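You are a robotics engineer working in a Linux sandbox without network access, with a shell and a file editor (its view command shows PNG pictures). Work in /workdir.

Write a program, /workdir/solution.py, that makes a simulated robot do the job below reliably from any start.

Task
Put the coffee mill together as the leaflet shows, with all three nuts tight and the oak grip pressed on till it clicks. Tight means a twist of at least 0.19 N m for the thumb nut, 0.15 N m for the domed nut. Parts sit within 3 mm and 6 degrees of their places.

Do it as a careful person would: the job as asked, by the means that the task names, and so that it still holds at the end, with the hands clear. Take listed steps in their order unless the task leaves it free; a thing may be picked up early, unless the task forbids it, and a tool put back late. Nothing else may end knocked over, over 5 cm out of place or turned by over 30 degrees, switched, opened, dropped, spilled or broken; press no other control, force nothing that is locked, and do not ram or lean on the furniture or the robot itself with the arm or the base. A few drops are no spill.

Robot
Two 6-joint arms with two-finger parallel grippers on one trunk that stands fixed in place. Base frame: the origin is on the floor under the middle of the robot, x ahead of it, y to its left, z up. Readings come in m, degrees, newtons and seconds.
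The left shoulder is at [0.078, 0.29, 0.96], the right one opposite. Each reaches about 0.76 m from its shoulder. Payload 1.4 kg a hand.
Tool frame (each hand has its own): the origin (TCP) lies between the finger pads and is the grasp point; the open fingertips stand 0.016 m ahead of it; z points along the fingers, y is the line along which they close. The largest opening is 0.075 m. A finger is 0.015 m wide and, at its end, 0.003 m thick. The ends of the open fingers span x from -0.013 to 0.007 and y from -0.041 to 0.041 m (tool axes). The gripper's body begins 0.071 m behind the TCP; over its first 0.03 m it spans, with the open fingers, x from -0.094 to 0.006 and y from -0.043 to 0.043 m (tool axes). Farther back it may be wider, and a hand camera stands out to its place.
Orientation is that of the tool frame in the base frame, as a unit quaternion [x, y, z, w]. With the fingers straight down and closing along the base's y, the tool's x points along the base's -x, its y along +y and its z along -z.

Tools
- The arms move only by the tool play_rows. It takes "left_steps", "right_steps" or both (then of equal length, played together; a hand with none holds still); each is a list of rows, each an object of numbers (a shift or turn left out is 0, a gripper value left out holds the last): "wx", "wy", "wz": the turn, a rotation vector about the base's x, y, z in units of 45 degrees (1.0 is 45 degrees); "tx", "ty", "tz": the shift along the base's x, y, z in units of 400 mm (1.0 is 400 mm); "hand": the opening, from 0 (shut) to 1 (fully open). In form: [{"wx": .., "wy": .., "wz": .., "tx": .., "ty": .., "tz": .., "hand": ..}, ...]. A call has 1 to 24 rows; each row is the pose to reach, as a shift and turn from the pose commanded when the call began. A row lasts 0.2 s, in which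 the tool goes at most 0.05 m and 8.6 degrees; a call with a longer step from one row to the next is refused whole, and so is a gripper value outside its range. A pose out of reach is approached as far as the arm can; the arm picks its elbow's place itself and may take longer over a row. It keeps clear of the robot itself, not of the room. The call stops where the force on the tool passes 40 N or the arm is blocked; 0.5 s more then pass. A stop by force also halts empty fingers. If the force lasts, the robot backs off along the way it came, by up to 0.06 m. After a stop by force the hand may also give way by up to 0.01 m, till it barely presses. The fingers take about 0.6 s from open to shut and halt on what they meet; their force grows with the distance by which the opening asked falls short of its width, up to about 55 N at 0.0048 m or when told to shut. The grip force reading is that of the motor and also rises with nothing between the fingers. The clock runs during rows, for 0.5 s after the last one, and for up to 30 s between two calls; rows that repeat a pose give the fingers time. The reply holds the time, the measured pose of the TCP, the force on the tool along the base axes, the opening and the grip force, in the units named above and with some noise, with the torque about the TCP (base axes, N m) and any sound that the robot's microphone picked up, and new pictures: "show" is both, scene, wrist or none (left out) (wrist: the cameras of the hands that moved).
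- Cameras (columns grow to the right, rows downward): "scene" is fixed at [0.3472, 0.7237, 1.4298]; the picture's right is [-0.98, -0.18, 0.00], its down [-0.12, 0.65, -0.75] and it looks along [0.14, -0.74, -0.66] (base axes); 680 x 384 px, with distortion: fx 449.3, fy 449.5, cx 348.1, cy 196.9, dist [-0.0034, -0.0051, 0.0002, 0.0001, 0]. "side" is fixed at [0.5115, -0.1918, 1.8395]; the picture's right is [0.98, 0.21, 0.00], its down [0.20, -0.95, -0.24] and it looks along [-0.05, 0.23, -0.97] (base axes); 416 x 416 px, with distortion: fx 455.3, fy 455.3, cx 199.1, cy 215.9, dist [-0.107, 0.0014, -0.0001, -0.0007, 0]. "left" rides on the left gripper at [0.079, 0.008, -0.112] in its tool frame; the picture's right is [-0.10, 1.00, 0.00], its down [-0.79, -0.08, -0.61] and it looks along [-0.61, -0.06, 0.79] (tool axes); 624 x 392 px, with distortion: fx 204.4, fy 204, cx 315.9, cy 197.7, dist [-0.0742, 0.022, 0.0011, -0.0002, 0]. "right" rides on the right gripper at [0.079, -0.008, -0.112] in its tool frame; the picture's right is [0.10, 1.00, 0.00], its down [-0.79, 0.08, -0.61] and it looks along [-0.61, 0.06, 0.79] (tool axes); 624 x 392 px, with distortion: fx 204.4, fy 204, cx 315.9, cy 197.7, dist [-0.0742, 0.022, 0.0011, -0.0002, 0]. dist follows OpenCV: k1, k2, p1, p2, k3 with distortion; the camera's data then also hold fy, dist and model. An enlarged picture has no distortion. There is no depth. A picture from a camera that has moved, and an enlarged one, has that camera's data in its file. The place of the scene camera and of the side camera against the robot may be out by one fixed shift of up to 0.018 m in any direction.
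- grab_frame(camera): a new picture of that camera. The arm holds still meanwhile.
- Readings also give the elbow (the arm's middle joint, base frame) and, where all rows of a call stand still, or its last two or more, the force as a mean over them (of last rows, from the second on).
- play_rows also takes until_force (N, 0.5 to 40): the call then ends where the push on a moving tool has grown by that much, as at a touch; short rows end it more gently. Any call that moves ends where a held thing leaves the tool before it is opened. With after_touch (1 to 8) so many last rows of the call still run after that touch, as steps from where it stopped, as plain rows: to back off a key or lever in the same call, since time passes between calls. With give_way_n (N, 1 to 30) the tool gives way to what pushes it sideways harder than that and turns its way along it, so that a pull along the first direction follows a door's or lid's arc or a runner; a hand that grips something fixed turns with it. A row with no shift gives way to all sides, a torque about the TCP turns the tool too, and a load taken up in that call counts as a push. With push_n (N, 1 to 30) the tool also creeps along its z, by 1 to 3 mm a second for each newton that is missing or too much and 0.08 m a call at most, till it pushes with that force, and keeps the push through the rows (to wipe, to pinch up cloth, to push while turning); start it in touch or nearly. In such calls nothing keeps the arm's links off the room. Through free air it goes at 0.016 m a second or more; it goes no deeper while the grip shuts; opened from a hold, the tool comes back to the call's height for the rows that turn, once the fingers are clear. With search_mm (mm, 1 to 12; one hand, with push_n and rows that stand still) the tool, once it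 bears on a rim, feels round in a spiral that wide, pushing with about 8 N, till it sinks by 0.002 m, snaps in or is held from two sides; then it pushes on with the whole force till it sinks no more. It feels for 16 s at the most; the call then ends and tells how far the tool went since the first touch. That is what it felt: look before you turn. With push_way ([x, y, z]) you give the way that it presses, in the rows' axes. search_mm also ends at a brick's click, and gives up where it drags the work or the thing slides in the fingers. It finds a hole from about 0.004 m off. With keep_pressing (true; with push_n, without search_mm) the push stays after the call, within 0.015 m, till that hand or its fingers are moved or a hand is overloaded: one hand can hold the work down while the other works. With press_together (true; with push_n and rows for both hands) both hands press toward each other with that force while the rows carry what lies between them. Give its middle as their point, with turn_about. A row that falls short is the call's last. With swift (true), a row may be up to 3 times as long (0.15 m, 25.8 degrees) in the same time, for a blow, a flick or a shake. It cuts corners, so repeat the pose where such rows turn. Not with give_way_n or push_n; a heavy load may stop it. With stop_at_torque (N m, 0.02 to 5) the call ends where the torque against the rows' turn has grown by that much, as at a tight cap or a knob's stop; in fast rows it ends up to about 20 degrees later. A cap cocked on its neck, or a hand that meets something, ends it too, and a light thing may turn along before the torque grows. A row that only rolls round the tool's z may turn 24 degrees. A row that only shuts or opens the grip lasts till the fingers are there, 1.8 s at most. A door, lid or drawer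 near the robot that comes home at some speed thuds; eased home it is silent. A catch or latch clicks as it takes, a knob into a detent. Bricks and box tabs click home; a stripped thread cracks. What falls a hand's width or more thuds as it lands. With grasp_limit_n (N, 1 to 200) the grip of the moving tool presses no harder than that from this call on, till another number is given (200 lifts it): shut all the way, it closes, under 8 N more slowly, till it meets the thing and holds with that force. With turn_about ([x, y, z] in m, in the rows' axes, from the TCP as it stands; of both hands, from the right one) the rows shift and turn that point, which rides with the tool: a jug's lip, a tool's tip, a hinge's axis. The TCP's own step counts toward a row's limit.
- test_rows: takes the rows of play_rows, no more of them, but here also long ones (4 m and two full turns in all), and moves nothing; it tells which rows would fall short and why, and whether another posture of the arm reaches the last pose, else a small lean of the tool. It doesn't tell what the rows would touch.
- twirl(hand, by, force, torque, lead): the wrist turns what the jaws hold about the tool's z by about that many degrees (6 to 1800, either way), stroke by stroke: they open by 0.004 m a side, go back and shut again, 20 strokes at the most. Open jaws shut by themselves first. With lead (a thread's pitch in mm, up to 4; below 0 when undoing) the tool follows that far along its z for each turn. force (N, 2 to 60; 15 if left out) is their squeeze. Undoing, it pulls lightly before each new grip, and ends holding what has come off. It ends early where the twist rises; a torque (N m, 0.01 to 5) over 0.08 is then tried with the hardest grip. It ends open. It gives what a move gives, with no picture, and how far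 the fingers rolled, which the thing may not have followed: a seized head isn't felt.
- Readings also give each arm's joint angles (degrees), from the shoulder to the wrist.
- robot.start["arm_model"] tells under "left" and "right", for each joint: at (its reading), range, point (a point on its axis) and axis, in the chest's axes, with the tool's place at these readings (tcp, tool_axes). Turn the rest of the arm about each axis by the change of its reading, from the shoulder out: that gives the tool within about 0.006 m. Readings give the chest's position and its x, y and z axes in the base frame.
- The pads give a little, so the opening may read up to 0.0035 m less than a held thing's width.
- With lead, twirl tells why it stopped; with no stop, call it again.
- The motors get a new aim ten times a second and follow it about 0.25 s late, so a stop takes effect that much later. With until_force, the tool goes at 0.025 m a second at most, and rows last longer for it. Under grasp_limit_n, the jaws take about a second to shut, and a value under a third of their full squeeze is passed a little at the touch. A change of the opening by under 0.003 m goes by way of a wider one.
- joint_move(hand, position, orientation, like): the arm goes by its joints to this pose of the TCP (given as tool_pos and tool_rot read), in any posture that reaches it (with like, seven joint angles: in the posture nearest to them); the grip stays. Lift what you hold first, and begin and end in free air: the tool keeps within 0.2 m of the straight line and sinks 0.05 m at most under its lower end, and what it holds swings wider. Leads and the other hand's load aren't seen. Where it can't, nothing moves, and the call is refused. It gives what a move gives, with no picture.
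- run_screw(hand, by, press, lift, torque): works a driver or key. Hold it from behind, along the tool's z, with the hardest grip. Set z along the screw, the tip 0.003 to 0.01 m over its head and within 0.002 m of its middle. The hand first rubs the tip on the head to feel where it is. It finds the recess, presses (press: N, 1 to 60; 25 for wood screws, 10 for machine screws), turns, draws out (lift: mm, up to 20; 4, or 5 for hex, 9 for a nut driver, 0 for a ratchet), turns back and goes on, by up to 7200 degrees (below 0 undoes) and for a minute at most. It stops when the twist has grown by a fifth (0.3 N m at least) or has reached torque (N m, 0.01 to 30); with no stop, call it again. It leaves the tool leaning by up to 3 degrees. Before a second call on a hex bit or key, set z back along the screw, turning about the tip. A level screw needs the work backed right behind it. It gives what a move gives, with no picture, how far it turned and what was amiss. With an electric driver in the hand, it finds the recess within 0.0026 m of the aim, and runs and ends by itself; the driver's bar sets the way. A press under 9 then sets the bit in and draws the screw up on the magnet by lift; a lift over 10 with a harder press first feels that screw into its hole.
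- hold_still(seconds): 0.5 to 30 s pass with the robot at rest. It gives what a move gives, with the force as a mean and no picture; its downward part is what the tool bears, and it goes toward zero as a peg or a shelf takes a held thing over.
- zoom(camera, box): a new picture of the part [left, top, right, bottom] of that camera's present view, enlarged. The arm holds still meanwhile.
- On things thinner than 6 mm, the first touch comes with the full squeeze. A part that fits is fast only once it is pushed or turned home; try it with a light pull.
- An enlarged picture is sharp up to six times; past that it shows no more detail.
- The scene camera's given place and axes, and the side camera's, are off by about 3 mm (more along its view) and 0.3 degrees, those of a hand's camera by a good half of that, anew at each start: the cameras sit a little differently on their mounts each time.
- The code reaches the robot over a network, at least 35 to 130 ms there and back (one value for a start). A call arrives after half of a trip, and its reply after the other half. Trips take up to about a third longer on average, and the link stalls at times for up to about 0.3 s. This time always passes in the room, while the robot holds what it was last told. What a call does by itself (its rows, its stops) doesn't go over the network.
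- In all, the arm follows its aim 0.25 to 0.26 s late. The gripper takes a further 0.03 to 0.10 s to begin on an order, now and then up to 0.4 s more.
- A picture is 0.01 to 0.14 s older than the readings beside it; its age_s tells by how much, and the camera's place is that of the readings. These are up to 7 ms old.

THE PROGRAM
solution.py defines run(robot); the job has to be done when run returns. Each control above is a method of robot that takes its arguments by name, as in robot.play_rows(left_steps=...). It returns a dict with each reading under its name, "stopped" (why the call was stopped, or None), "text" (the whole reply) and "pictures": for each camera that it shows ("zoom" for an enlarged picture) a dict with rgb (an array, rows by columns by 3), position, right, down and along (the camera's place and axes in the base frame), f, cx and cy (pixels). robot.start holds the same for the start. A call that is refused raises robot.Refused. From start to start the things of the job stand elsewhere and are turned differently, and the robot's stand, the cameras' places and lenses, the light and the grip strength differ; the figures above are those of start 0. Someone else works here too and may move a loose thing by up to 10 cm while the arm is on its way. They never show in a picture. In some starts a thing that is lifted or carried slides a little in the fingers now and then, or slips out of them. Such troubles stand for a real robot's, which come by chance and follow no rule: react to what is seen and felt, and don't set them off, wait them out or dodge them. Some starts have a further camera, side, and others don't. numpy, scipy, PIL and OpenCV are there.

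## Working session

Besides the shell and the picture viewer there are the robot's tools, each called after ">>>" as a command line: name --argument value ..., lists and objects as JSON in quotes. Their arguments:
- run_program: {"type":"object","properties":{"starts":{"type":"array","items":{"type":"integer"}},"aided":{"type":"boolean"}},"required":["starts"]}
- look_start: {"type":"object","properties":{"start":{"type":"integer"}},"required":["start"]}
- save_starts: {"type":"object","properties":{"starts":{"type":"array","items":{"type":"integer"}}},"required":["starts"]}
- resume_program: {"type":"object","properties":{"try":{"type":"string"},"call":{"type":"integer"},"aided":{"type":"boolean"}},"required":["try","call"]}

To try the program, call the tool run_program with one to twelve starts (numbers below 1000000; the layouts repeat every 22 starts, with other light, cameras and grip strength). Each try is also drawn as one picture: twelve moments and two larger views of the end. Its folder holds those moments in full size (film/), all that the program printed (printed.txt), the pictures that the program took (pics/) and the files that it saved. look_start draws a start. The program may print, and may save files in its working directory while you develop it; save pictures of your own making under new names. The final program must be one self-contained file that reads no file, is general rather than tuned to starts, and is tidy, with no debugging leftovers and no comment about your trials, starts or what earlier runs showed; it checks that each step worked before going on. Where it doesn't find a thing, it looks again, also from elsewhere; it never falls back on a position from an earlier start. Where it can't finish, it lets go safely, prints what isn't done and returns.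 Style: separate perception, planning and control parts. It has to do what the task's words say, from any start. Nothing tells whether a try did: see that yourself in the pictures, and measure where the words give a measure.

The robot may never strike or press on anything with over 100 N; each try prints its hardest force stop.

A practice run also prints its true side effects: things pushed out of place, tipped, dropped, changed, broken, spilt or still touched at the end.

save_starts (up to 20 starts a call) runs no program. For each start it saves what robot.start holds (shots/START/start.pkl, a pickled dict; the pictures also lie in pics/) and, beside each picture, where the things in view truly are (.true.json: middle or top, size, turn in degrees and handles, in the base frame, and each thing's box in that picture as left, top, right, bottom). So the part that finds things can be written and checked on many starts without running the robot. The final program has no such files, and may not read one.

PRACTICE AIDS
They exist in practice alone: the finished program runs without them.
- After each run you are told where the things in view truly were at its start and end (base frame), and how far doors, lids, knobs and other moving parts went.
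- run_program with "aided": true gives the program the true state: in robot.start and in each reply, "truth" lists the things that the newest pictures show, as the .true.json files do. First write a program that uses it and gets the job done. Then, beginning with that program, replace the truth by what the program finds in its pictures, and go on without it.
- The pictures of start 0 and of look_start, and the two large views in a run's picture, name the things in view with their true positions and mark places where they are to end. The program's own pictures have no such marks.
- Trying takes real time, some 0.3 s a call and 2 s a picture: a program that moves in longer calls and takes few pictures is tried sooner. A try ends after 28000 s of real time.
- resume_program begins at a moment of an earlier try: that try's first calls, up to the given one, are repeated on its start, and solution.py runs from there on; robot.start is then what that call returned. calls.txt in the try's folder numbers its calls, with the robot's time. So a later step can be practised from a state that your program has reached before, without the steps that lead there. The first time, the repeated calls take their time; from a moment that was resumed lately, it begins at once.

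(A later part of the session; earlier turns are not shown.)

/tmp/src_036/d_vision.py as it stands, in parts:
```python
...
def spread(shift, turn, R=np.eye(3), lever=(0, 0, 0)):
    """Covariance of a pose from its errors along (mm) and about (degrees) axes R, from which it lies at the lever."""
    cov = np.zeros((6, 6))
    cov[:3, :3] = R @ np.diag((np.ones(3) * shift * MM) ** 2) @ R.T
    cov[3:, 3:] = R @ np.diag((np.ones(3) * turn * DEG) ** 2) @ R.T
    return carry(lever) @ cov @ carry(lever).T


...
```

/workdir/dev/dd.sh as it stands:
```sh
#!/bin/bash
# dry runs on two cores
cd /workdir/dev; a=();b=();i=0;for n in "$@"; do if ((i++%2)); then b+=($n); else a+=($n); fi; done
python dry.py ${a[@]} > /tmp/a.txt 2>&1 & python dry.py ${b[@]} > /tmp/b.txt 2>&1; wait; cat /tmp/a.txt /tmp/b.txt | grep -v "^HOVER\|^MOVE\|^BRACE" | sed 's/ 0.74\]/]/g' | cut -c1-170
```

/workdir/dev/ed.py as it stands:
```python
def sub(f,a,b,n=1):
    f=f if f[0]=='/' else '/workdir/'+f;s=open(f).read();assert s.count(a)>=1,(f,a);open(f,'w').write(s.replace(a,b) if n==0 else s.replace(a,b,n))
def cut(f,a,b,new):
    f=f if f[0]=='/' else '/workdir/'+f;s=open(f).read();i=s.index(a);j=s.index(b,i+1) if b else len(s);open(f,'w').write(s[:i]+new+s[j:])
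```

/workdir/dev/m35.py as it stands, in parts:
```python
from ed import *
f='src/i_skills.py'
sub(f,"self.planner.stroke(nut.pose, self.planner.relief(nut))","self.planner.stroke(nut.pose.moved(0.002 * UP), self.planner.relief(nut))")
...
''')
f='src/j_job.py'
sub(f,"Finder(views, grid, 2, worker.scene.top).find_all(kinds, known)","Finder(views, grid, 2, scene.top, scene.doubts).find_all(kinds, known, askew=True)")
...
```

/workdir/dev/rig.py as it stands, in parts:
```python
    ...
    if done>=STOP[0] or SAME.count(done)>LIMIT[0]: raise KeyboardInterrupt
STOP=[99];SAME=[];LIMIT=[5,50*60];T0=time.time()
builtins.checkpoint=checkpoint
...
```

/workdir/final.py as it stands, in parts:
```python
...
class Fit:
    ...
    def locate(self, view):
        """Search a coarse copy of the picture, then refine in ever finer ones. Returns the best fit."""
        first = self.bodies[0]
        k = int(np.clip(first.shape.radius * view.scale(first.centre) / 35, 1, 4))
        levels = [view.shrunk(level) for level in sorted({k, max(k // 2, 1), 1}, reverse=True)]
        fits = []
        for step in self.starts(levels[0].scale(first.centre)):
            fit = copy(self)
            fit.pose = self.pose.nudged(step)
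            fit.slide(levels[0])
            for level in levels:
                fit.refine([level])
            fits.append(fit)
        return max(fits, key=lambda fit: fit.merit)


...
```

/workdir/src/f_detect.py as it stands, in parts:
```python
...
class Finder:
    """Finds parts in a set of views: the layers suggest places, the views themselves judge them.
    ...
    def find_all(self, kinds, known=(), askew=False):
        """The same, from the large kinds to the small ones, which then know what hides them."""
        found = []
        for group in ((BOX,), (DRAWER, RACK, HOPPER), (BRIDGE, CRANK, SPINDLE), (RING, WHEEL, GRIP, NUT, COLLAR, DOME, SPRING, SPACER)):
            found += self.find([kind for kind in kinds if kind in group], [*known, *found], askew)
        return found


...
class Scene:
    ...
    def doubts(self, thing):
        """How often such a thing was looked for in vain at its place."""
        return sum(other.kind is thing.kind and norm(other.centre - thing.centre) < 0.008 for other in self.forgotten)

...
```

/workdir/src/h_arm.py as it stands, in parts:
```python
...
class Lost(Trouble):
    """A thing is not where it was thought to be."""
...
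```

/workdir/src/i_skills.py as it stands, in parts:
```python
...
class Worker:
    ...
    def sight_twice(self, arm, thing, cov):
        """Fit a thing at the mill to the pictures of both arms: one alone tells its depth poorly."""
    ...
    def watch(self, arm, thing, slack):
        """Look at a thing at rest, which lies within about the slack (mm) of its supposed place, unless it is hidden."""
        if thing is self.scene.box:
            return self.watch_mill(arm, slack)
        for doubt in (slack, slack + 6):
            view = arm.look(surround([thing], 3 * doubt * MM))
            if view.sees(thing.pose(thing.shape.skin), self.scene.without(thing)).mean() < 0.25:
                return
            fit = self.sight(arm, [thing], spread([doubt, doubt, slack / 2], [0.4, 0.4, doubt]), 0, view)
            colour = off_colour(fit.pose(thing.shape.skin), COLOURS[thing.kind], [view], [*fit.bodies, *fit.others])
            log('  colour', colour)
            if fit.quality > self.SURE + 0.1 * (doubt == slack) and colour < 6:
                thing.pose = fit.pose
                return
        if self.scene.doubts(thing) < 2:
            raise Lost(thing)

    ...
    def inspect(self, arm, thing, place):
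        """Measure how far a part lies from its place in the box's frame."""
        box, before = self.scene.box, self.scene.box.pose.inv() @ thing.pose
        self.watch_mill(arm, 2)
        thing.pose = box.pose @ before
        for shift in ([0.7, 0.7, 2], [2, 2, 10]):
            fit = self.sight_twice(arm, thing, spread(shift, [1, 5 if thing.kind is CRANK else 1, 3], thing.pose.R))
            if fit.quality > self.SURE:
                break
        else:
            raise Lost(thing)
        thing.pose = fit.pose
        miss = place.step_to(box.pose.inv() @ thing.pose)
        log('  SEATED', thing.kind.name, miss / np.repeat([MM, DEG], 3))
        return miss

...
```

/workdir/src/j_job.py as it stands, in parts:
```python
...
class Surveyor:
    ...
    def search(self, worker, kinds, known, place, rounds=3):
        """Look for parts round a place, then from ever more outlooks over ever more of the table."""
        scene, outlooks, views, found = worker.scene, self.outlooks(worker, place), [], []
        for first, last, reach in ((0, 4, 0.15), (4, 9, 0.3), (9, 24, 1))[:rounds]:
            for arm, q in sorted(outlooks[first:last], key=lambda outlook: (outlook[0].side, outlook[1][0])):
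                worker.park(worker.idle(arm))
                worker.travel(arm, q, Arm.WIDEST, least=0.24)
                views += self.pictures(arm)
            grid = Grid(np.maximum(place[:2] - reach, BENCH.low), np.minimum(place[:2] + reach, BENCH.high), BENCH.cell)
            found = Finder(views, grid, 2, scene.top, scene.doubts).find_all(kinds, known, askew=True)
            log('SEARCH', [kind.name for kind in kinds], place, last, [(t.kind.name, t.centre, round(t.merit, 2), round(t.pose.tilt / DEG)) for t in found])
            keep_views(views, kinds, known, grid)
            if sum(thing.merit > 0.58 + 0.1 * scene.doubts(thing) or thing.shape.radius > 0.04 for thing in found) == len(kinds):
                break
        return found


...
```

View /workdir/dev/v.png

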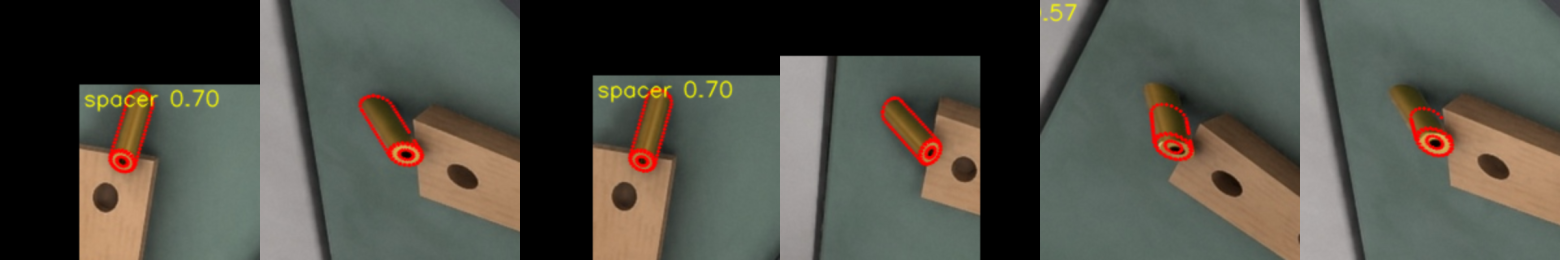

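```bash
cd /workdir; cat > dev/m37.py <<'E'
from ed import *
f='src/j_job.py'
sub(f,"            found = Finder(views, grid, 2, scene.top, scene.doubts).find_all(kinds, known, askew=True)\n","""            found = max(Finder(views, grid, 2, scene.top, scene.doubts).find_all(kinds, known, askew=True), found,
                        key=lambda things: sum(thing.merit * 0.8 ** scene.doubts(thing) for thing in things))
""")
f='src/i_skills.py'
cut(f,"        for shift in ([0.7, 0.7, 2], [2, 2, 10]):","        thing.pose = fit.pose\n        miss",'''        fits = []
        for shift in ([0.7, 0.7, 2], [2, 2, 10]):
            fits.append(self.sight_twice(arm, thing, spread(shift, [1, 5 if thing.kind is CRANK else 1, 3], thing.pose.R)))
            if fits[-1].quality > self.SURE:
                break
        fit = fits[-1] if fits[-1].quality > self.SURE else fits[0]
        if fit.quality < self.FAINT:
            raise Lost(thing)
''')
E
dev/py m37.py; grep CHECKPOINT runs/036_start29/log.txt | tail -8; grep CHECKPOINT runs/036_start26/log.txt | tail -2; awk '{print $2,$3}' runs/036_start29/calls.txt | sed 's/(.*//' | awk '{print $NF}' | sort | uniq -c | sort -rn | head -5; head -3 runs/036_start29/calls.txt | cut -c1-200; du -sh runs; df -h . | tail -1
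```

```text
678 CHECKPOINT 678 done 11 cpu 155 wall 1795
721 CHECKPOINT 721 done 12 cpu 158 wall 1870
749 CHECKPOINT 749 done 13 cpu 161 wall 1925
776 CHECKPOINT 776 done 14 cpu 164 wall 1973
808 CHECKPOINT 808 done 15 cpu 167 wall 2032
824 CHECKPOINT 824 done 15 cpu 170 wall 2062
862 CHECKPOINT 862 done 15 cpu 174 wall 2129
1133 CHECKPOINT 1133 done 16 cpu 192 wall 2951
887 CHECKPOINT 887 done 11 cpu 169 wall 2064
910 CHECKPOINT 910 done 11 cpu 172 wall 2106
   1150 s
1 2.0 s play_rows
2 3.8 s play_rows
3 5.4 s play_rows
5.6G	runs
/dev/vda        252G   12G   71G  14% /
```

```bash
cd /workdir; awk '{print $4}' runs/036_start29/calls.txt | sort | uniq -c; grep CHECKPOINT runs/036_start29/log.txt | awk '{print $1,$5,$9}' | tr '\n' ';'; echo; for r in runs/03[345]_start{4,9,11}; do [ -d $r ] && echo $r $(grep CHECKPOINT $r/log.txt | tail -1); done; rm -rf runs/0[0-2]*/pics runs/0[0-2]*/t runs/03[0-5]*/pics; du -sh runs
```

```text
     28 grab_frame
    793 play_rows
    329 zoom
84 1 417;126 2 597;155 2 647;162 3 658;186 4 701;213 5 749;240 6 803;268 7 853;301 8 908;341 9 999;366 9 1044;473 10 1347;497 10 1389;624 11 1696;637 11 1720;660 11 1763;678 11 1795;721 12 1870;749 13 1925;776 14 1973;808 15 2032;824 15 2062;862 15 2129;1133 16 2951;
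runs/034_start4 84 CHECKPOINT 84 done 1 cpu 7
runs/034_start9 84 CHECKPOINT 84 done 1 cpu 6
runs/035_start11 84 CHECKPOINT 84 done 1 cpu 45
4.6G	runs
```

```bash
cd /workdir; sed -i 's/LIMIT=\[5,50\*60\]/LIMIT=[6,80*60]/' dev/rig.py; dev/dd.sh 2 13 | tail -14; cp -r src /tmp/src_037; cat solution.py
```

```text
== layout 2
work place 4.88 left [0.32 0.06] 86.00 from [0.49 0.05] 11.00
SHIFT crank 0.91 left  [ 0.29 -0.02 ] [0.41 0.43] lean 0.26 tilt 0.00
SHIFT spring 1.69 left  [0.32 0.12] [0.37 0.37] lean 0.26 tilt 0.00
SHIFT bridge 3.69 right rake [ 0.7  -0.17 ] [ 0.62 -0.18 ] lean 38.00 tilt 0.00
SHIFT bridge 4.27 right rake [ 0.62 -0.18 ] [ 0.6  -0.19 ] lean 30.00 tilt 0.00
SHIFT spacer 2.86 left  [0.7  0.01] [0.45 0.16] lean 60.00 tilt 0.00
The mill is put together.
cpu 27 sim 655
== layout 13
work place 3.98 left [0.42 0.18] -59.00 from [0.42 0.17] -44.00
SHIFT crank 0.45 right  [0.32 0.01] [ 0.29 -0.01 ] lean 0.26 tilt 0.00
The mill is put together.
cpu 27 sim 552
import sys; sys.path[:0]=['/workdir/dev','/workdir/src']
from rig import *
def run(robot): go(robot,None)
```

>>> run_program --starts '[46,47,49,52,56,57,59,62,64,65,45,50]'

```text
start 46: the program ran to its end; ended at 1323 s after 941 calls; force stops 0; side effects: none; picture: runs/037_start46/film.png
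truly, at the start (base frame, m): mill box middle [0.488, 0.045, 0.816], turned 11.0 degrees; grounds drawer middle [0.372, 0.254, 0.763], turned -114.0 degrees; ring burr middle [0.608, 0.208, 0.75], turned -26.0 degrees; burr spindle middle [0.516, -0.135, 0.82], turned -82.0 degrees; copper hopper middle [0.582, 0.372, 0.76], turned 131.0 degrees; iron bridge middle [0.704, -0.171, 0.748], turned -98.0 degrees; coil spring middle [0.319, 0.125, 0.748], turned 36.0 degrees; grind wheel middle [0.435, -0.193, 0.746], turned -73.0 degrees; nylon collar middle [0.367, -0.141, 0.745], turned -56.0 degrees; iron crank middle [0.332, -0.016, 0.757], turned 0.0 degrees; long brass spacer middle [0.697, 0.005, 0.761], turned 121.0 degrees; long brass spacer middle [0.356, -0.114, 0.761], turned -162.0 degrees; domed nut middle [0.348, -0.061, 0.751], turned -23.0 degrees; oak grip middle [0.494, 0.209, 0.758], turned -57.0 degrees; thumb nut middle [0.372, -0.227, 0.746], turned 133.0 degrees; thumb nut middle [0.438, -0.114, 0.746], turned 89.0 degrees
truly, at the end (base frame, m): mill box middle [0.362, 0.124, 0.816], turned 26.0 degrees; grounds drawer middle [0.371, 0.107, 0.777], turned 27.0 degrees; ring burr middle [0.361, 0.126, 0.828], turned 26.0 degrees; burr spindle middle [0.362, 0.125, 0.874], turned -61.0 degrees; copper hopper middle [0.36, 0.126, 0.848], turned 99.0 degrees; iron bridge middle [0.361, 0.126, 0.878], turned -154.0 degrees; coil spring middle [0.361, 0.126, 0.894], turned 9.0 degrees; grind wheel middle [0.361, 0.126, 0.908], turned -32.0 degrees; nylon collar middle [0.361, 0.125, 0.919], turned -15.0 degrees; iron crank middle [0.383, 0.087, 0.937], turned -61.0 degrees; long brass spacer middle [0.409, 0.149, 0.849], turned 159.0 degrees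; long brass spacer middle [0.312, 0.101, 0.849], turned -169.0 degrees; domed nut middle [0.362, 0.125, 0.953], turned -4.0 degrees; oak grip middle [0.494, 0.209, 0.758], turned -57.0 degrees; thumb nut middle [0.313, 0.101, 0.888], turned 176.0 degrees; thumb nut middle [0.41, 0.149, 0.888], turned 102.0 degrees

start 47: the program ran to its end; ended at 1413 s after 982 calls; force stops 0; side effects: none; picture: runs/037_start47/film.png
truly, at the start (base frame, m): mill box middle [0.386, 0.197, 0.816], turned -50.0 degrees; grounds drawer middle [0.222, 0.277, 0.763], turned -42.0 degrees; ring burr middle [0.456, 0.366, 0.75], turned -115.0 degrees; burr spindle middle [0.594, 0.206, 0.82], turned -49.0 degrees; copper hopper middle [0.326, 0.496, 0.76], turned -123.0 degrees; iron bridge middle [0.782, 0.161, 0.748], turned 42.0 degrees; coil spring middle [0.356, 0.364, 0.748], turned -61.0 degrees; grind wheel middle [0.43, 0.019, 0.746], turned -128.0 degrees; nylon collar middle [0.568, -0.064, 0.745], turned -171.0 degrees; iron crank middle [0.514, -0.024, 0.757], turned 27.0 degrees; long brass spacer middle [0.569, 0.074, 0.761], turned 174.0 degrees; long brass spacer middle [0.633, 0.106, 0.761], turned -109.0 degrees; domed nut middle [0.264, 0.07, 0.751], turned -67.0 degrees; oak grip middle [0.517, 0.125, 0.758], turned 27.0 degrees; thumb nut middle [0.461, 0.105, 0.746], turned 27.0 degrees; thumb nut middle [0.586, 0.294, 0.746], turned 67.0 degrees
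truly, at the end (base frame, m): mill box middle [0.399, 0.24, 0.816], turned -50.0 degrees; grounds drawer middle [0.384, 0.229, 0.777], turned -50.0 degrees; ring burr middle [0.4, 0.242, 0.828], turned 131.0 degrees; burr spindle middle [0.401, 0.241, 0.874], turned -107.0 degrees; copper hopper middle [0.4, 0.243, 0.848], turned 170.0 degrees; iron bridge middle [0.401, 0.241, 0.878], turned -50.0 degrees; coil spring middle [0.401, 0.241, 0.894], turned -96.0 degrees; grind wheel middle [0.401, 0.241, 0.908], turned -106.0 degrees; nylon collar middle [0.401, 0.241, 0.919], turned -132.0 degrees; iron crank middle [0.389, 0.199, 0.936], turned -107.0 degrees; long brass spacer middle [0.435, 0.2, 0.849], turned -175.0 degrees; long brass spacer middle [0.365, 0.283, 0.849], turned -102.0 degrees; domed nut middle [0.401, 0.24, 0.953], turned -127.0 degrees; oak grip middle [0.517, 0.125, 0.758], turned 27.0 degrees; thumb nut middle [0.366, 0.283, 0.888], turned 9.0 degrees; thumb nut middle [0.435, 0.201, 0.888], turned 33.0 degrees

start 49: the program ran to its end; ended at 482 s after 372 calls; force stops 0; side effects: none; picture: runs/037_start49/film.png
truly, at the start (base frame, m): mill box middle [0.479, 0.268, 0.816], turned 136.0 degrees; grounds drawer middle [0.235, 0.313, 0.763], turned -50.0 degrees; ring burr middle [0.201, 0.135, 0.75], turned -157.0 degrees; burr spindle middle [0.592, 0.158, 0.82], turned -53.0 degrees; copper hopper middle [0.284, 0.488, 0.76], turned -44.0 degrees; iron bridge middle [0.714, -0.045, 0.748], turned 77.0 degrees; coil spring middle [0.463, 0.121, 0.748], turned 150.0 degrees; grind wheel middle [0.32, 0.223, 0.746], turned 99.0 degrees; nylon collar middle [0.745, 0.235, 0.745], turned 51.0 degrees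; iron crank middle [0.388, 0.411, 0.757], turned 60.0 degrees; long brass spacer middle [0.706, 0.185, 0.761], turned -137.0 degrees; long brass spacer middle [0.388, 0.004, 0.761], turned 52.0 degrees; domed nut middle [0.526, 0.005, 0.751], turned 176.0 degrees; oak grip middle [0.406, 0.178, 0.758], turned 125.0 degrees; thumb nut middle [0.445, -0.076, 0.746], turned -22.0 degrees; thumb nut middle [0.489, -0.047, 0.746], turned 162.0 degrees
truly, at the end (base frame, m): mill box middle [0.384, 0.183, 0.816], turned 121.0 degrees; grounds drawer middle [0.413, 0.377, 0.771], turned -104.0 degrees; ring burr middle [0.201, 0.135, 0.75], turned -157.0 degrees; burr spindle middle [0.592, 0.158, 0.82], turned -53.0 degrees; copper hopper middle [0.284, 0.488, 0.76], turned -44.0 degrees; iron bridge middle [0.674, -0.056, 0.748], turned 46.0 degrees; coil spring middle [0.48, 0.103, 0.748], turned 149.0 degrees; grind wheel middle [0.431, 0.057, 0.746], turned 114.0 degrees; nylon collar middle [0.745, 0.235, 0.745], turned 51.0 degrees; iron crank middle [0.388, 0.411, 0.757], turned 60.0 degrees; long brass spacer middle [0.706, 0.185, 0.761], turned -137.0 degrees; long brass spacer middle [0.388, 0.004, 0.761], turned 52.0 degrees; domed nut middle [0.526, 0.005, 0.751], turned 176.0 degrees; oak grip middle [0.321, 0.058, 0.758], turned 170.0 degrees; thumb nut middle [0.445, -0.076, 0.746], turned -22.0 degrees; thumb nut middle [0.489, -0.047, 0.746], turned 162.0 degrees

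start 52: the program ran to its end; ended at 240 s after 165 calls; force stops 0; side effects: none; picture: runs/037_start52/film.png
truly, at the start (base frame, m): mill box middle [0.507, 0.06, 0.816], turned -90.0 degrees; grounds drawer middle [0.396, 0.28, 0.763], turned -100.0 degrees; ring burr middle [0.475, -0.071, 0.75], turned -79.0 degrees; burr spindle middle [0.569, -0.09, 0.82], turned -90.0 degrees; copper hopper middle [0.561, 0.359, 0.76], turned 31.0 degrees; iron bridge middle [0.338, -0.044, 0.748], turned -127.0 degrees; coil spring middle [0.552, 0.191, 0.748], turned 174.0 degrees; grind wheel middle [0.731, -0.2, 0.746], turned 15.0 degrees; nylon collar middle [0.684, -0.047, 0.745], turned 89.0 degrees; iron crank middle [0.32, 0.086, 0.757], turned -154.0 degrees; long brass spacer middle [0.524, -0.127, 0.761], turned 103.0 degrees; long brass spacer middle [0.277, -0.262, 0.761], turned -68.0 degrees; domed nut middle [0.661, -0.127, 0.751], turned -179.0 degrees; oak grip middle [0.632, -0.017, 0.758], turned -113.0 degrees; thumb nut middle [0.484, -0.193, 0.746], turned -170.0 degrees; thumb nut middle [0.351, -0.2, 0.746], turned -82.0 degrees
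truly, at the end (base frame, m): mill box middle [0.383, 0.094, 0.816], turned -89.0 degrees; grounds drawer middle [0.396, 0.28, 0.763], turned -100.0 degrees; ring burr middle [0.475, -0.071, 0.75], turned -79.0 degrees; burr spindle middle [0.569, -0.09, 0.82], turned -90.0 degrees; copper hopper middle [0.561, 0.359, 0.76], turned 31.0 degrees; iron bridge middle [0.312, -0.129, 0.748], turned -125.0 degrees; coil spring middle [0.552, 0.191, 0.748], turned 174.0 degrees; grind wheel middle [0.731, -0.2, 0.746], turned 15.0 degrees; nylon collar middle [0.673, -0.07, 0.745], turned 92.0 degrees; iron crank middle [0.388, 0.465, 0.757], turned 30.0 degrees; long brass spacer middle [0.524, -0.127, 0.761], turned 103.0 degrees; long brass spacer middle [0.277, -0.262, 0.761], turned -68.0 degrees; domed nut middle [0.661, -0.127, 0.751], turned -179.0 degrees; oak grip middle [0.632, -0.017, 0.758], turned -113.0 degrees; thumb nut middle [0.484, -0.193, 0.746], turned -170.0 degrees; thumb nut middle [0.351, -0.2, 0.746], turned -82.0 degrees

start 56: the program ran to its end; ended at 563 s after 420 calls; force stops 0; side effects: none; picture: runs/037_start56/film.png
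truly, at the start (base frame, m): mill box middle [0.457, 0.166, 0.816], turned 138.0 degrees; grounds drawer middle [0.256, 0.111, 0.763], turned -44.0 degrees; ring burr middle [0.567, 0.264, 0.75], turned 36.0 degrees; burr spindle middle [0.607, 0.056, 0.82], turned -45.0 degrees; copper hopper middle [0.231, 0.295, 0.76], turned -159.0 degrees; iron bridge middle [0.578, -0.049, 0.748], turned -71.0 degrees; coil spring middle [0.39, 0.025, 0.748], turned 18.0 degrees; grind wheel middle [0.534, -0.235, 0.746], turned 39.0 degrees; nylon collar middle [0.726, 0.111, 0.745], turned 20.0 degrees; iron crank middle [0.349, -0.006, 0.757], turned 122.0 degrees; long brass spacer middle [0.653, 0.177, 0.761], turned -108.0 degrees; long brass spacer middle [0.751, 0.054, 0.761], turned -161.0 degrees; domed nut middle [0.564, 0.108, 0.751], turned 56.0 degrees; oak grip middle [0.426, 0.387, 0.758], turned 96.0 degrees; thumb nut middle [0.449, 0.016, 0.746], turned -155.0 degrees; thumb nut middle [0.525, -0.108, 0.746], turned -162.0 degrees
truly, at the end (base frame, m): mill box middle [0.399, 0.156, 0.816], turned -163.0 degrees; grounds drawer middle [0.393, 0.174, 0.777], turned -163.0 degrees; ring burr middle [0.399, 0.154, 0.828], turned 17.0 degrees; burr spindle middle [0.4, 0.154, 0.874], turned -72.0 degrees; copper hopper middle [0.231, 0.295, 0.76], turned -159.0 degrees; iron bridge middle [0.578, -0.049, 0.748], turned -71.0 degrees; coil spring middle [0.39, 0.025, 0.748], turned 18.0 degrees; grind wheel middle [0.534, -0.235, 0.746], turned 39.0 degrees; nylon collar middle [0.68, 0.124, 0.745], turned 22.0 degrees; iron crank middle [0.349, -0.006, 0.757], turned 122.0 degrees; long brass spacer middle [0.451, 0.17, 0.849], turned 38.0 degrees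; long brass spacer middle [0.524, 0.166, 0.747], turned -108.0 degrees; domed nut middle [0.564, 0.108, 0.751], turned 56.0 degrees; oak grip middle [0.426, 0.387, 0.758], turned 96.0 degrees; thumb nut middle [0.449, 0.016, 0.746], turned -155.0 degrees; thumb nut middle [0.525, -0.108, 0.746], turned -162.0 degrees

start 57: the program ran to its end; ended at 592 s after 422 calls; force stops 0; side effects: none; picture: runs/037_start57/film.png
truly, at the start (base frame, m): mill box middle [0.422, 0.17, 0.816], turned -44.0 degrees; grounds drawer middle [0.252, 0.25, 0.763], turned -47.0 degrees; ring burr middle [0.515, 0.26, 0.75], turned 50.0 degrees; burr spindle middle [0.596, 0.076, 0.82], turned -49.0 degrees; copper hopper middle [0.334, 0.391, 0.76], turned -59.0 degrees; iron bridge middle [0.553, -0.061, 0.748], turned -61.0 degrees; coil spring middle [0.395, 0.026, 0.748], turned 142.0 degrees; grind wheel middle [0.505, 0.062, 0.746], turned 125.0 degrees; nylon collar middle [0.439, -0.056, 0.745], turned 42.0 degrees; iron crank middle [0.291, 0.034, 0.757], turned 141.0 degrees; long brass spacer middle [0.636, 0.16, 0.761], turned -34.0 degrees; long brass spacer middle [0.709, 0.091, 0.761], turned -3.0 degrees; domed nut middle [0.519, -0.127, 0.751], turned -20.0 degrees; oak grip middle [0.444, 0.008, 0.758], turned -45.0 degrees; thumb nut middle [0.383, -0.097, 0.746], turned 131.0 degrees; thumb nut middle [0.574, 0.136, 0.746], turned -70.0 degrees
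truly, at the end (base frame, m): mill box middle [0.336, 0.057, 0.816], turned -29.0 degrees; grounds drawer middle [0.327, 0.04, 0.777], turned -29.0 degrees; ring burr middle [0.337, 0.059, 0.828], turned -28.0 degrees; burr spindle middle [0.337, 0.058, 0.874], turned -28.0 degrees; copper hopper middle [0.336, 0.059, 0.848], turned -134.0 degrees; iron bridge middle [0.465, 0.092, 0.753], turned -79.0 degrees; coil spring middle [0.412, 0.337, 0.748], turned 172.0 degrees; grind wheel middle [0.506, 0.062, 0.746], turned 126.0 degrees; nylon collar middle [0.439, -0.056, 0.745], turned 42.0 degrees; iron crank middle [0.353, 0.516, 0.757], turned 120.0 degrees; long brass spacer middle [0.29, 0.084, 0.849], turned -63.0 degrees; long brass spacer middle [0.384, 0.032, 0.849], turned -99.0 degrees; domed nut middle [0.519, -0.127, 0.751], turned -20.0 degrees; oak grip middle [0.371, 0.306, 0.758], turned 1.0 degrees; thumb nut middle [0.383, -0.097, 0.746], turned 131.0 degrees; thumb nut middle [0.574, 0.136, 0.746], turned -70.0 degrees

start 59: the program ran to its end; ended at 1582 s after 1061 calls; force stops 0; side effects: none; picture: runs/037_start59/film.png
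truly, at the start (base frame, m): mill box middle [0.507, 0.06, 0.816], turned -90.0 degrees; grounds drawer middle [0.391, 0.271, 0.763], turned -105.0 degrees; ring burr middle [0.667, 0.181, 0.75], turned -56.0 degrees; burr spindle middle [0.597, -0.086, 0.82], turned -67.0 degrees; copper hopper middle [0.553, 0.266, 0.76], turned -38.0 degrees; iron bridge middle [0.5, -0.093, 0.748], turned -60.0 degrees; coil spring middle [0.431, 0.163, 0.748], turned 172.0 degrees; grind wheel middle [0.402, -0.099, 0.746], turned 5.0 degrees; nylon collar middle [0.326, -0.037, 0.745], turned -57.0 degrees; iron crank middle [0.296, -0.153, 0.757], turned -92.0 degrees; long brass spacer middle [0.598, -0.175, 0.761], turned -28.0 degrees; long brass spacer middle [0.356, -0.206, 0.761], turned -63.0 degrees; domed nut middle [0.406, -0.159, 0.751], turned -108.0 degrees; oak grip middle [0.617, 0.071, 0.758], turned -116.0 degrees; thumb nut middle [0.377, -0.035, 0.746], turned -84.0 degrees; thumb nut middle [0.307, 0.062, 0.746], turned -164.0 degrees
truly, at the end (base frame, m): mill box middle [0.376, 0.15, 0.816], turned -151.0 degrees; grounds drawer middle [0.367, 0.166, 0.777], turned -151.0 degrees; ring burr middle [0.377, 0.148, 0.828], turned 30.0 degrees; burr spindle middle [0.377, 0.148, 0.874], turned -160.0 degrees; copper hopper middle [0.377, 0.148, 0.848], turned -54.0 degrees; iron bridge middle [0.378, 0.148, 0.878], turned 29.0 degrees; coil spring middle [0.377, 0.148, 0.894], turned 77.0 degrees; grind wheel middle [0.377, 0.148, 0.908], turned 33.0 degrees; nylon collar middle [0.377, 0.148, 0.919], turned -90.0 degrees; iron crank middle [0.339, 0.128, 0.942], turned -153.0 degrees; long brass spacer middle [0.33, 0.123, 0.849], turned 16.0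 degrees; long brass spacer middle [0.424, 0.175, 0.849], turned -49.0 degrees; domed nut middle [0.377, 0.148, 0.947], turned 95.0 degrees; oak grip middle [0.301, 0.109, 0.954], turned -124.0 degrees; thumb nut middle [0.424, 0.174, 0.888], turned -82.0 degrees; thumb nut middle [0.33, 0.122, 0.888], turned -115.0 degrees
The mill is put together.

start 62: the program ran to its end; ended at 995 s after 869 calls; force stops 0; side effects: none; picture: runs/037_start62/film.png
truly, at the start (base frame, m): mill box middle [0.562, 0.074, 0.816], turned -100.0 degrees; grounds drawer middle [0.459, 0.273, 0.763], turned -108.0 degrees; ring burr middle [0.677, 0.235, 0.75], turned 146.0 degrees; burr spindle middle [0.58, -0.062, 0.82], turned -91.0 degrees; copper hopper middle [0.619, 0.375, 0.76], turned -41.0 degrees; iron bridge middle [0.48, -0.173, 0.748], turned 81.0 degrees; coil spring middle [0.41, -0.16, 0.748], turned -132.0 degrees; grind wheel middle [0.347, -0.137, 0.746], turned 160.0 degrees; nylon collar middle [0.391, -0.029, 0.745], turned -92.0 degrees; iron crank middle [0.35, -0.031, 0.757], turned -89.0 degrees; long brass spacer middle [0.339, -0.219, 0.761], turned -103.0 degrees; long brass spacer middle [0.7, 0.083, 0.761], turned -17.0 degrees; domed nut middle [0.408, -0.216, 0.751], turned 32.0 degrees; oak grip middle [0.438, 0.063, 0.758], turned 159.0 degrees; thumb nut middle [0.719, 0.006, 0.746], turned -68.0 degrees; thumb nut middle [0.331, 0.167, 0.746], turned 54.0 degrees
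truly, at the end (base frame, m): mill box middle [0.396, 0.125, 0.816], turned -130.0 degrees; grounds drawer middle [0.381, 0.137, 0.777], turned -129.0 degrees; ring burr middle [0.534, 0.199, 0.75], turned -61.0 degrees; burr spindle middle [0.58, -0.062, 0.82], turned -91.0 degrees; copper hopper middle [0.619, 0.375, 0.76], turned -41.0 degrees; iron bridge middle [0.48, -0.173, 0.748], turned 81.0 degrees; coil spring middle [0.41, -0.16, 0.748], turned -132.0 degrees; grind wheel middle [0.347, -0.137, 0.746], turned 160.0 degrees; nylon collar middle [0.391, -0.029, 0.745], turned -92.0 degrees; iron crank middle [0.35, -0.031, 0.757], turned -89.0 degrees; long brass spacer middle [0.339, -0.219, 0.761], turned -103.0 degrees; long brass spacer middle [0.7, 0.083, 0.761], turned -17.0 degrees; domed nut middle [0.408, -0.216, 0.751], turned 32.0 degrees; oak grip middle [0.384, 0.292, 0.758], turned -97.0 degrees; thumb nut middle [0.658, 0.034, 0.746], turned -69.0 degrees; thumb nut middle [0.439, 0.275, 0.746], turned 72.0 degrees

start 64: the program ran to its end; ended at 1293 s after 881 calls; force stops 0; side effects: none; picture: runs/037_start64/film.png
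truly, at the start (base frame, m): mill box middle [0.423, 0.115, 0.816], turned 133.0 degrees; grounds drawer middle [0.219, 0.134, 0.763], turned -50.0 degrees; ring burr middle [0.291, 0.419, 0.75], turned -33.0 degrees; burr spindle middle [0.65, 0.047, 0.82], turned -60.0 degrees; copper hopper middle [0.398, 0.303, 0.76], turned 36.0 degrees; iron bridge middle [0.589, -0.122, 0.748], turned 6.0 degrees; coil spring middle [0.473, -0.04, 0.748], turned 107.0 degrees; grind wheel middle [0.436, -0.14, 0.746], turned -122.0 degrees; nylon collar middle [0.579, 0.134, 0.745], turned -78.0 degrees; iron crank middle [0.529, 0.002, 0.757], turned -72.0 degrees; long brass spacer middle [0.416, -0.066, 0.761], turned -115.0 degrees; long brass spacer middle [0.478, -0.165, 0.761], turned -149.0 degrees; domed nut middle [0.5, -0.214, 0.751], turned 127.0 degrees; oak grip middle [0.499, 0.245, 0.758], turned 123.0 degrees; thumb nut middle [0.287, 0.056, 0.746], turned 80.0 degrees; thumb nut middle [0.342, -0.07, 0.746], turned -106.0 degrees
truly, at the end (base frame, m): mill box middle [0.298, 0.026, 0.816], turned 132.0 degrees; grounds drawer middle [0.313, 0.038, 0.777], turned 132.0 degrees; ring burr middle [0.297, 0.024, 0.828], turned -48.0 degrees; burr spindle middle [0.297, 0.025, 0.874], turned -47.0 degrees; copper hopper middle [0.297, 0.024, 0.848], turned -44.0 degrees; iron bridge middle [0.297, 0.025, 0.878], turned 132.0 degrees; coil spring middle [0.297, 0.025, 0.894], turned 131.0 degrees; grind wheel middle [0.297, 0.025, 0.908], turned -80.0 degrees; nylon collar middle [0.297, 0.024, 0.919], turned -113.0 degrees; iron crank middle [0.326, -0.008, 0.937], turned -47.0 degrees; long brass spacer middle [0.333, -0.015, 0.849], turned -102.0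 degrees; long brass spacer middle [0.26, 0.065, 0.849], turned -123.0 degrees; domed nut middle [0.297, 0.024, 0.953], turned -174.0 degrees; oak grip middle [0.499, 0.245, 0.758], turned 123.0 degrees; thumb nut middle [0.333, -0.015, 0.888], turned -26.0 degrees; thumb nut middle [0.26, 0.065, 0.888], turned -150.0 degrees

start 65: the program ran to its end; ended at 419 s after 322 calls; force stops 0; side effects: none; picture: runs/037_start65/film.png
truly, at the start (base frame, m): mill box middle [0.542, -0.187, 0.816], turned -46.0 degrees; grounds drawer middle [0.309, -0.05, 0.763], turned -80.0 degrees; ring burr middle [0.559, -0.017, 0.75], turned -37.0 degrees; burr spindle middle [0.527, -0.374, 0.82], turned -93.0 degrees; copper hopper middle [0.463, 0.13, 0.76], turned 18.0 degrees; iron bridge middle [0.357, -0.412, 0.748], turned 54.0 degrees; coil spring middle [0.246, -0.334, 0.748], turned -146.0 degrees; grind wheel middle [0.452, -0.456, 0.746], turned -26.0 degrees; nylon collar middle [0.399, -0.251, 0.745], turned 99.0 degrees; iron crank middle [0.309, -0.172, 0.757], turned 177.0 degrees; long brass spacer middle [0.385, -0.324, 0.761], turned -73.0 degrees; long brass spacer middle [0.366, -0.256, 0.761], turned 42.0 degrees; domed nut middle [0.713, -0.417, 0.751], turned 110.0 degrees; oak grip middle [0.594, -0.384, 0.758], turned 68.0 degrees; thumb nut middle [0.271, -0.287, 0.746], turned 138.0 degrees; thumb nut middle [0.229, -0.225, 0.746], turned -142.0 degrees
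truly, at the end (base frame, m): mill box middle [0.281, 0.025, 0.816], turned -1.0 degrees; grounds drawer middle [0.28, 0.006, 0.777], turned -1.0 degrees; ring burr middle [0.281, 0.026, 0.828], turned 0.0 degrees; burr spindle middle [0.425, 0.029, 0.75], turned -149.0 degrees; copper hopper middle [0.463, 0.13, 0.76], turned 18.0 degrees; iron bridge middle [0.357, -0.412, 0.748], turned 54.0 degrees; coil spring middle [0.246, -0.334, 0.748], turned -146.0 degrees; grind wheel middle [0.452, -0.456, 0.746], turned -26.0 degrees; nylon collar middle [0.399, -0.251, 0.745], turned 99.0 degrees; iron crank middle [0.392, 0.402, 0.757], turned 30.0 degrees; long brass spacer middle [0.385, -0.324, 0.761], turned -73.0 degrees; long brass spacer middle [0.366, -0.256, 0.761], turned 42.0 degrees; domed nut middle [0.713, -0.417, 0.751], turned 110.0 degrees; oak grip middle [0.594, -0.384, 0.758], turned 68.0 degrees; thumb nut middle [0.271, -0.287, 0.746], turned 138.0 degrees; thumb nut middle [0.229, -0.225, 0.746], turned -142.0 degrees

start 45: the program ran to its end; ended at 1306 s after 882 calls; force stops 0; side effects: none; picture: runs/037_start45/film.png
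truly, at the start (base frame, m): mill box middle [0.545, 0.177, 0.816], turned 95.0 degrees; grounds drawer middle [0.364, 0.328, 0.763], turned -96.0 degrees; ring burr middle [0.625, 0.383, 0.75], turned 53.0 degrees; burr spindle middle [0.557, -0.035, 0.82], turned -90.0 degrees; copper hopper middle [0.545, 0.493, 0.76], turned 82.0 degrees; iron bridge middle [0.437, -0.099, 0.748], turned 164.0 degrees; coil spring middle [0.387, 0.066, 0.748], turned 21.0 degrees; grind wheel middle [0.454, 0.034, 0.746], turned 109.0 degrees; nylon collar middle [0.616, -0.133, 0.745], turned -7.0 degrees; iron crank middle [0.317, -0.038, 0.757], turned -77.0 degrees; long brass spacer middle [0.444, -0.031, 0.761], turned -116.0 degrees; long brass spacer middle [0.418, -0.171, 0.761], turned -166.0 degrees; domed nut middle [0.414, 0.122, 0.751], turned -86.0 degrees; oak grip middle [0.486, 0.314, 0.758], turned -7.0 degrees; thumb nut middle [0.655, 0.01, 0.746], turned 113.0 degrees; thumb nut middle [0.497, -0.16, 0.746], turned 103.0 degrees
truly, at the end (base frame, m): mill box middle [0.341, 0.148, 0.816], turned 95.0 degrees; grounds drawer middle [0.36, 0.149, 0.777], turned 95.0 degrees; ring burr middle [0.339, 0.148, 0.828], turned 94.0 degrees; burr spindle middle [0.339, 0.148, 0.874], turned -85.0 degrees; copper hopper middle [0.339, 0.149, 0.848], turned 27.0 degrees; iron bridge middle [0.339, 0.147, 0.878], turned 95.0 degrees; coil spring middle [0.339, 0.147, 0.894], turned 46.0 degrees; grind wheel middle [0.339, 0.148, 0.908], turned 158.0 degrees; nylon collar middle [0.339, 0.148, 0.919], turned 65.0 degrees; iron crank middle [0.382, 0.152, 0.937], turned 5.0 degrees; long brass spacer middle [0.343, 0.095, 0.849], turned -112.0 degrees; long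 brass spacer middle [0.334, 0.202, 0.849], turned -131.0 degrees; domed nut middle [0.339, 0.148, 0.953], turned -34.0 degrees; oak grip middle [0.486, 0.314, 0.758], turned -7.0 degrees; thumb nut middle [0.335, 0.202, 0.888], turned 94.0 degrees; thumb nut middle [0.344, 0.094, 0.888], turned 101.0 degrees

start 50: the program ran to its end; ended at 1835 s after 1190 calls; force stops 0; side effects: none; picture: runs/037_start50/film.png
truly, at the start (base frame, m): mill box middle [0.494, 0.085, 0.816], turned -41.0 degrees; grounds drawer middle [0.276, 0.138, 0.763], turned -21.0 degrees; ring burr middle [0.496, 0.265, 0.75], turned -124.0 degrees; burr spindle middle [0.629, 0.007, 0.82], turned -23.0 degrees; copper hopper middle [0.375, 0.296, 0.76], turned -138.0 degrees; iron bridge middle [0.589, -0.207, 0.748], turned 31.0 degrees; coil spring middle [0.594, -0.096, 0.748], turned 79.0 degrees; grind wheel middle [0.503, -0.121, 0.746], turned -144.0 degrees; nylon collar middle [0.703, 0.078, 0.745], turned 115.0 degrees; iron crank middle [0.371, -0.068, 0.757], turned 166.0 degrees; long brass spacer middle [0.423, -0.001, 0.761], turned -173.0 degrees; long brass spacer middle [0.391, 0.037, 0.761], turned 168.0 degrees; domed nut middle [0.655, 0.17, 0.751], turned -17.0 degrees; oak grip middle [0.44, 0.208, 0.758], turned -24.0 degrees; thumb nut middle [0.294, -0.023, 0.746], turned -47.0 degrees; thumb nut middle [0.335, 0.017, 0.746], turned 4.0 degrees
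truly, at the end (base frame, m): mill box middle [0.4, 0.206, 0.816], turned -56.0 degrees; grounds drawer middle [0.384, 0.196, 0.777], turned -56.0 degrees; ring burr middle [0.402, 0.208, 0.828], turned 124.0 degrees; burr spindle middle [0.402, 0.208, 0.874], turned 116.0 degrees; copper hopper middle [0.403, 0.208, 0.848], turned -135.0 degrees; iron bridge middle [0.402, 0.208, 0.878], turned 124.0 degrees; coil spring middle [0.402, 0.208, 0.894], turned 107.0 degrees; grind wheel middle [0.403, 0.208, 0.908], turned -121.0 degrees; nylon collar middle [0.403, 0.208, 0.919], turned 116.0 degrees; iron crank middle [0.426, 0.172, 0.942], turned -58.0 degrees; long brass spacer middle [0.371, 0.252, 0.849], turned -109.0 degrees; long brass spacer middle [0.432, 0.162, 0.849], turned -157.0 degrees; domed nut middle [0.403, 0.208, 0.947], turned -12.0 degrees; oak grip middle [0.449, 0.136, 0.954], turned -127.0 degrees; thumb nut middle [0.432, 0.163, 0.888], turned -42.0 degrees; thumb nut middle [0.372, 0.252, 0.888], turned 55.0 degrees
The mill is put together.
```

```bash
cd /workdir; for r in runs/037*; do echo "== $r $(grep CHECKPOINT $r/log.txt | tail -1)"; grep "TROUBLE\|SLIPPED" $r/log.txt | cut -c1-110 | sed 's/: t.*//; s/TROUBLE //' | tr '\n' ';'; echo; done
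```

```text
== runs/037_start45 882 CHECKPOINT 882 done 15 cpu 150 wall 3356
862 the right arm was stopped: out of reach ;872 the right arm was stopped: out of reach ;882 the right arm was stopped: out of reach ;
== runs/037_start46 941 CHECKPOINT 941 done 15 cpu 166 wall 3210
144 the bridge is not where it was ;220 the ring burr is not where it was ;832   SLIPPED;832 the crank is not where it was ;921 the right arm was stopped: out of reach ;931 the right arm was stopped: out of reach ;941 the right arm was stopped: out of reach ;
== runs/037_start47 982 CHECKPOINT 982 done 15 cpu 180 wall 3495
87 the domed nut is not where it was ;918 the domed nut is not in its place ;979 the left hand does not get round the nut ;982 the right arm was stopped: out of reach ;
== runs/037_start49 372 CHECKPOINT 372 done 2 cpu 195 wall 1557
145 the bridge is not where it was ;175 the bridge is not where it was ;233   SLIPPED;233 the drawer is not where it was ;372 the drawer is out of reach ;372 the drawer is out of reach ;372 the drawer is out of reach ;372 the drawer is out of reach ;372 the drawer is out of reach ;
== runs/037_start50 1190 CHECKPOINT 1190 done 18 cpu 194 wall 4686
87 the drawer is not where it was ;
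== runs/037_start52 165 CHECKPOINT 165 done 2 cpu 122 wall 999
87 the bridge is not where it was ;165 no arm reaches the place of the drawer ;165 no arm reaches the place of the drawer ;165 no arm reaches the place of the drawer ;165 no arm reaches the place of the drawer ;165 no arm reaches the place of the drawer ;165 no arm reaches the place of the drawer ;
== runs/037_start56 420 CHECKPOINT 420 done 6 cpu 158 wall 1639
241 the spacer is not where it was ;348 the spacer is not where it was ;420 the spacer is out of reach ;420 the spacer is out of reach ;420 the spacer is out of reach ;420 the spacer is out of reach ;420 the spacer is out of reach ;420 the spacer is out of reach ;
== runs/037_start57 422 CHECKPOINT 422 done 8 cpu 136 wall 1662
356   SLIPPED;356 the bridge is not where it was ;383   SLIPPED;383 the bridge is not where it was ;422 the bridge is out of reach ;422 the bridge is out of reach ;422 the bridge is out of reach ;422 the bridge is out of reach ;
== runs/037_start59 1061 CHECKPOINT 1061 done 18 cpu 167 wall 4166
830 the right arm was stopped: out of reach ;1014 the oak grip is not in its place ;
== runs/037_start62 869 CHECKPOINT 869 done 3 cpu 214 wall 2455
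93   SLIPPED;93 the drawer is not where it was ;154   SLIPPED;154 the thumb nut is not where it was ;285   SLIPPED;285 the ring burr is not where it was ;311 the ring burr is not where it was ;360   SLIPPED;360 the ring burr is not where it was ;565 the ring burr is not where it was ;767 the ring burr is nowhere to be seen ;869 the ring burr is nowhere to be seen ;
== runs/037_start64 881 CHECKPOINT 881 done 15 cpu 181 wall 3308
87 the drawer is not where it was ;859 the right arm was stopped: out of reach ;870 the right arm was stopped: out of reach ;881 the right arm was stopped: out of reach ;
== runs/037_start65 322 CHECKPOINT 322 done 4 cpu 143 wall 1372
205   SLIPPED;205 the spindle is not where it was ;246 the spindle is not where it was ;265 the spindle is not where it was ;284 the spindle is not where it was ;303 the spindle is not where it was ;322 the spindle is not where it was ;
```

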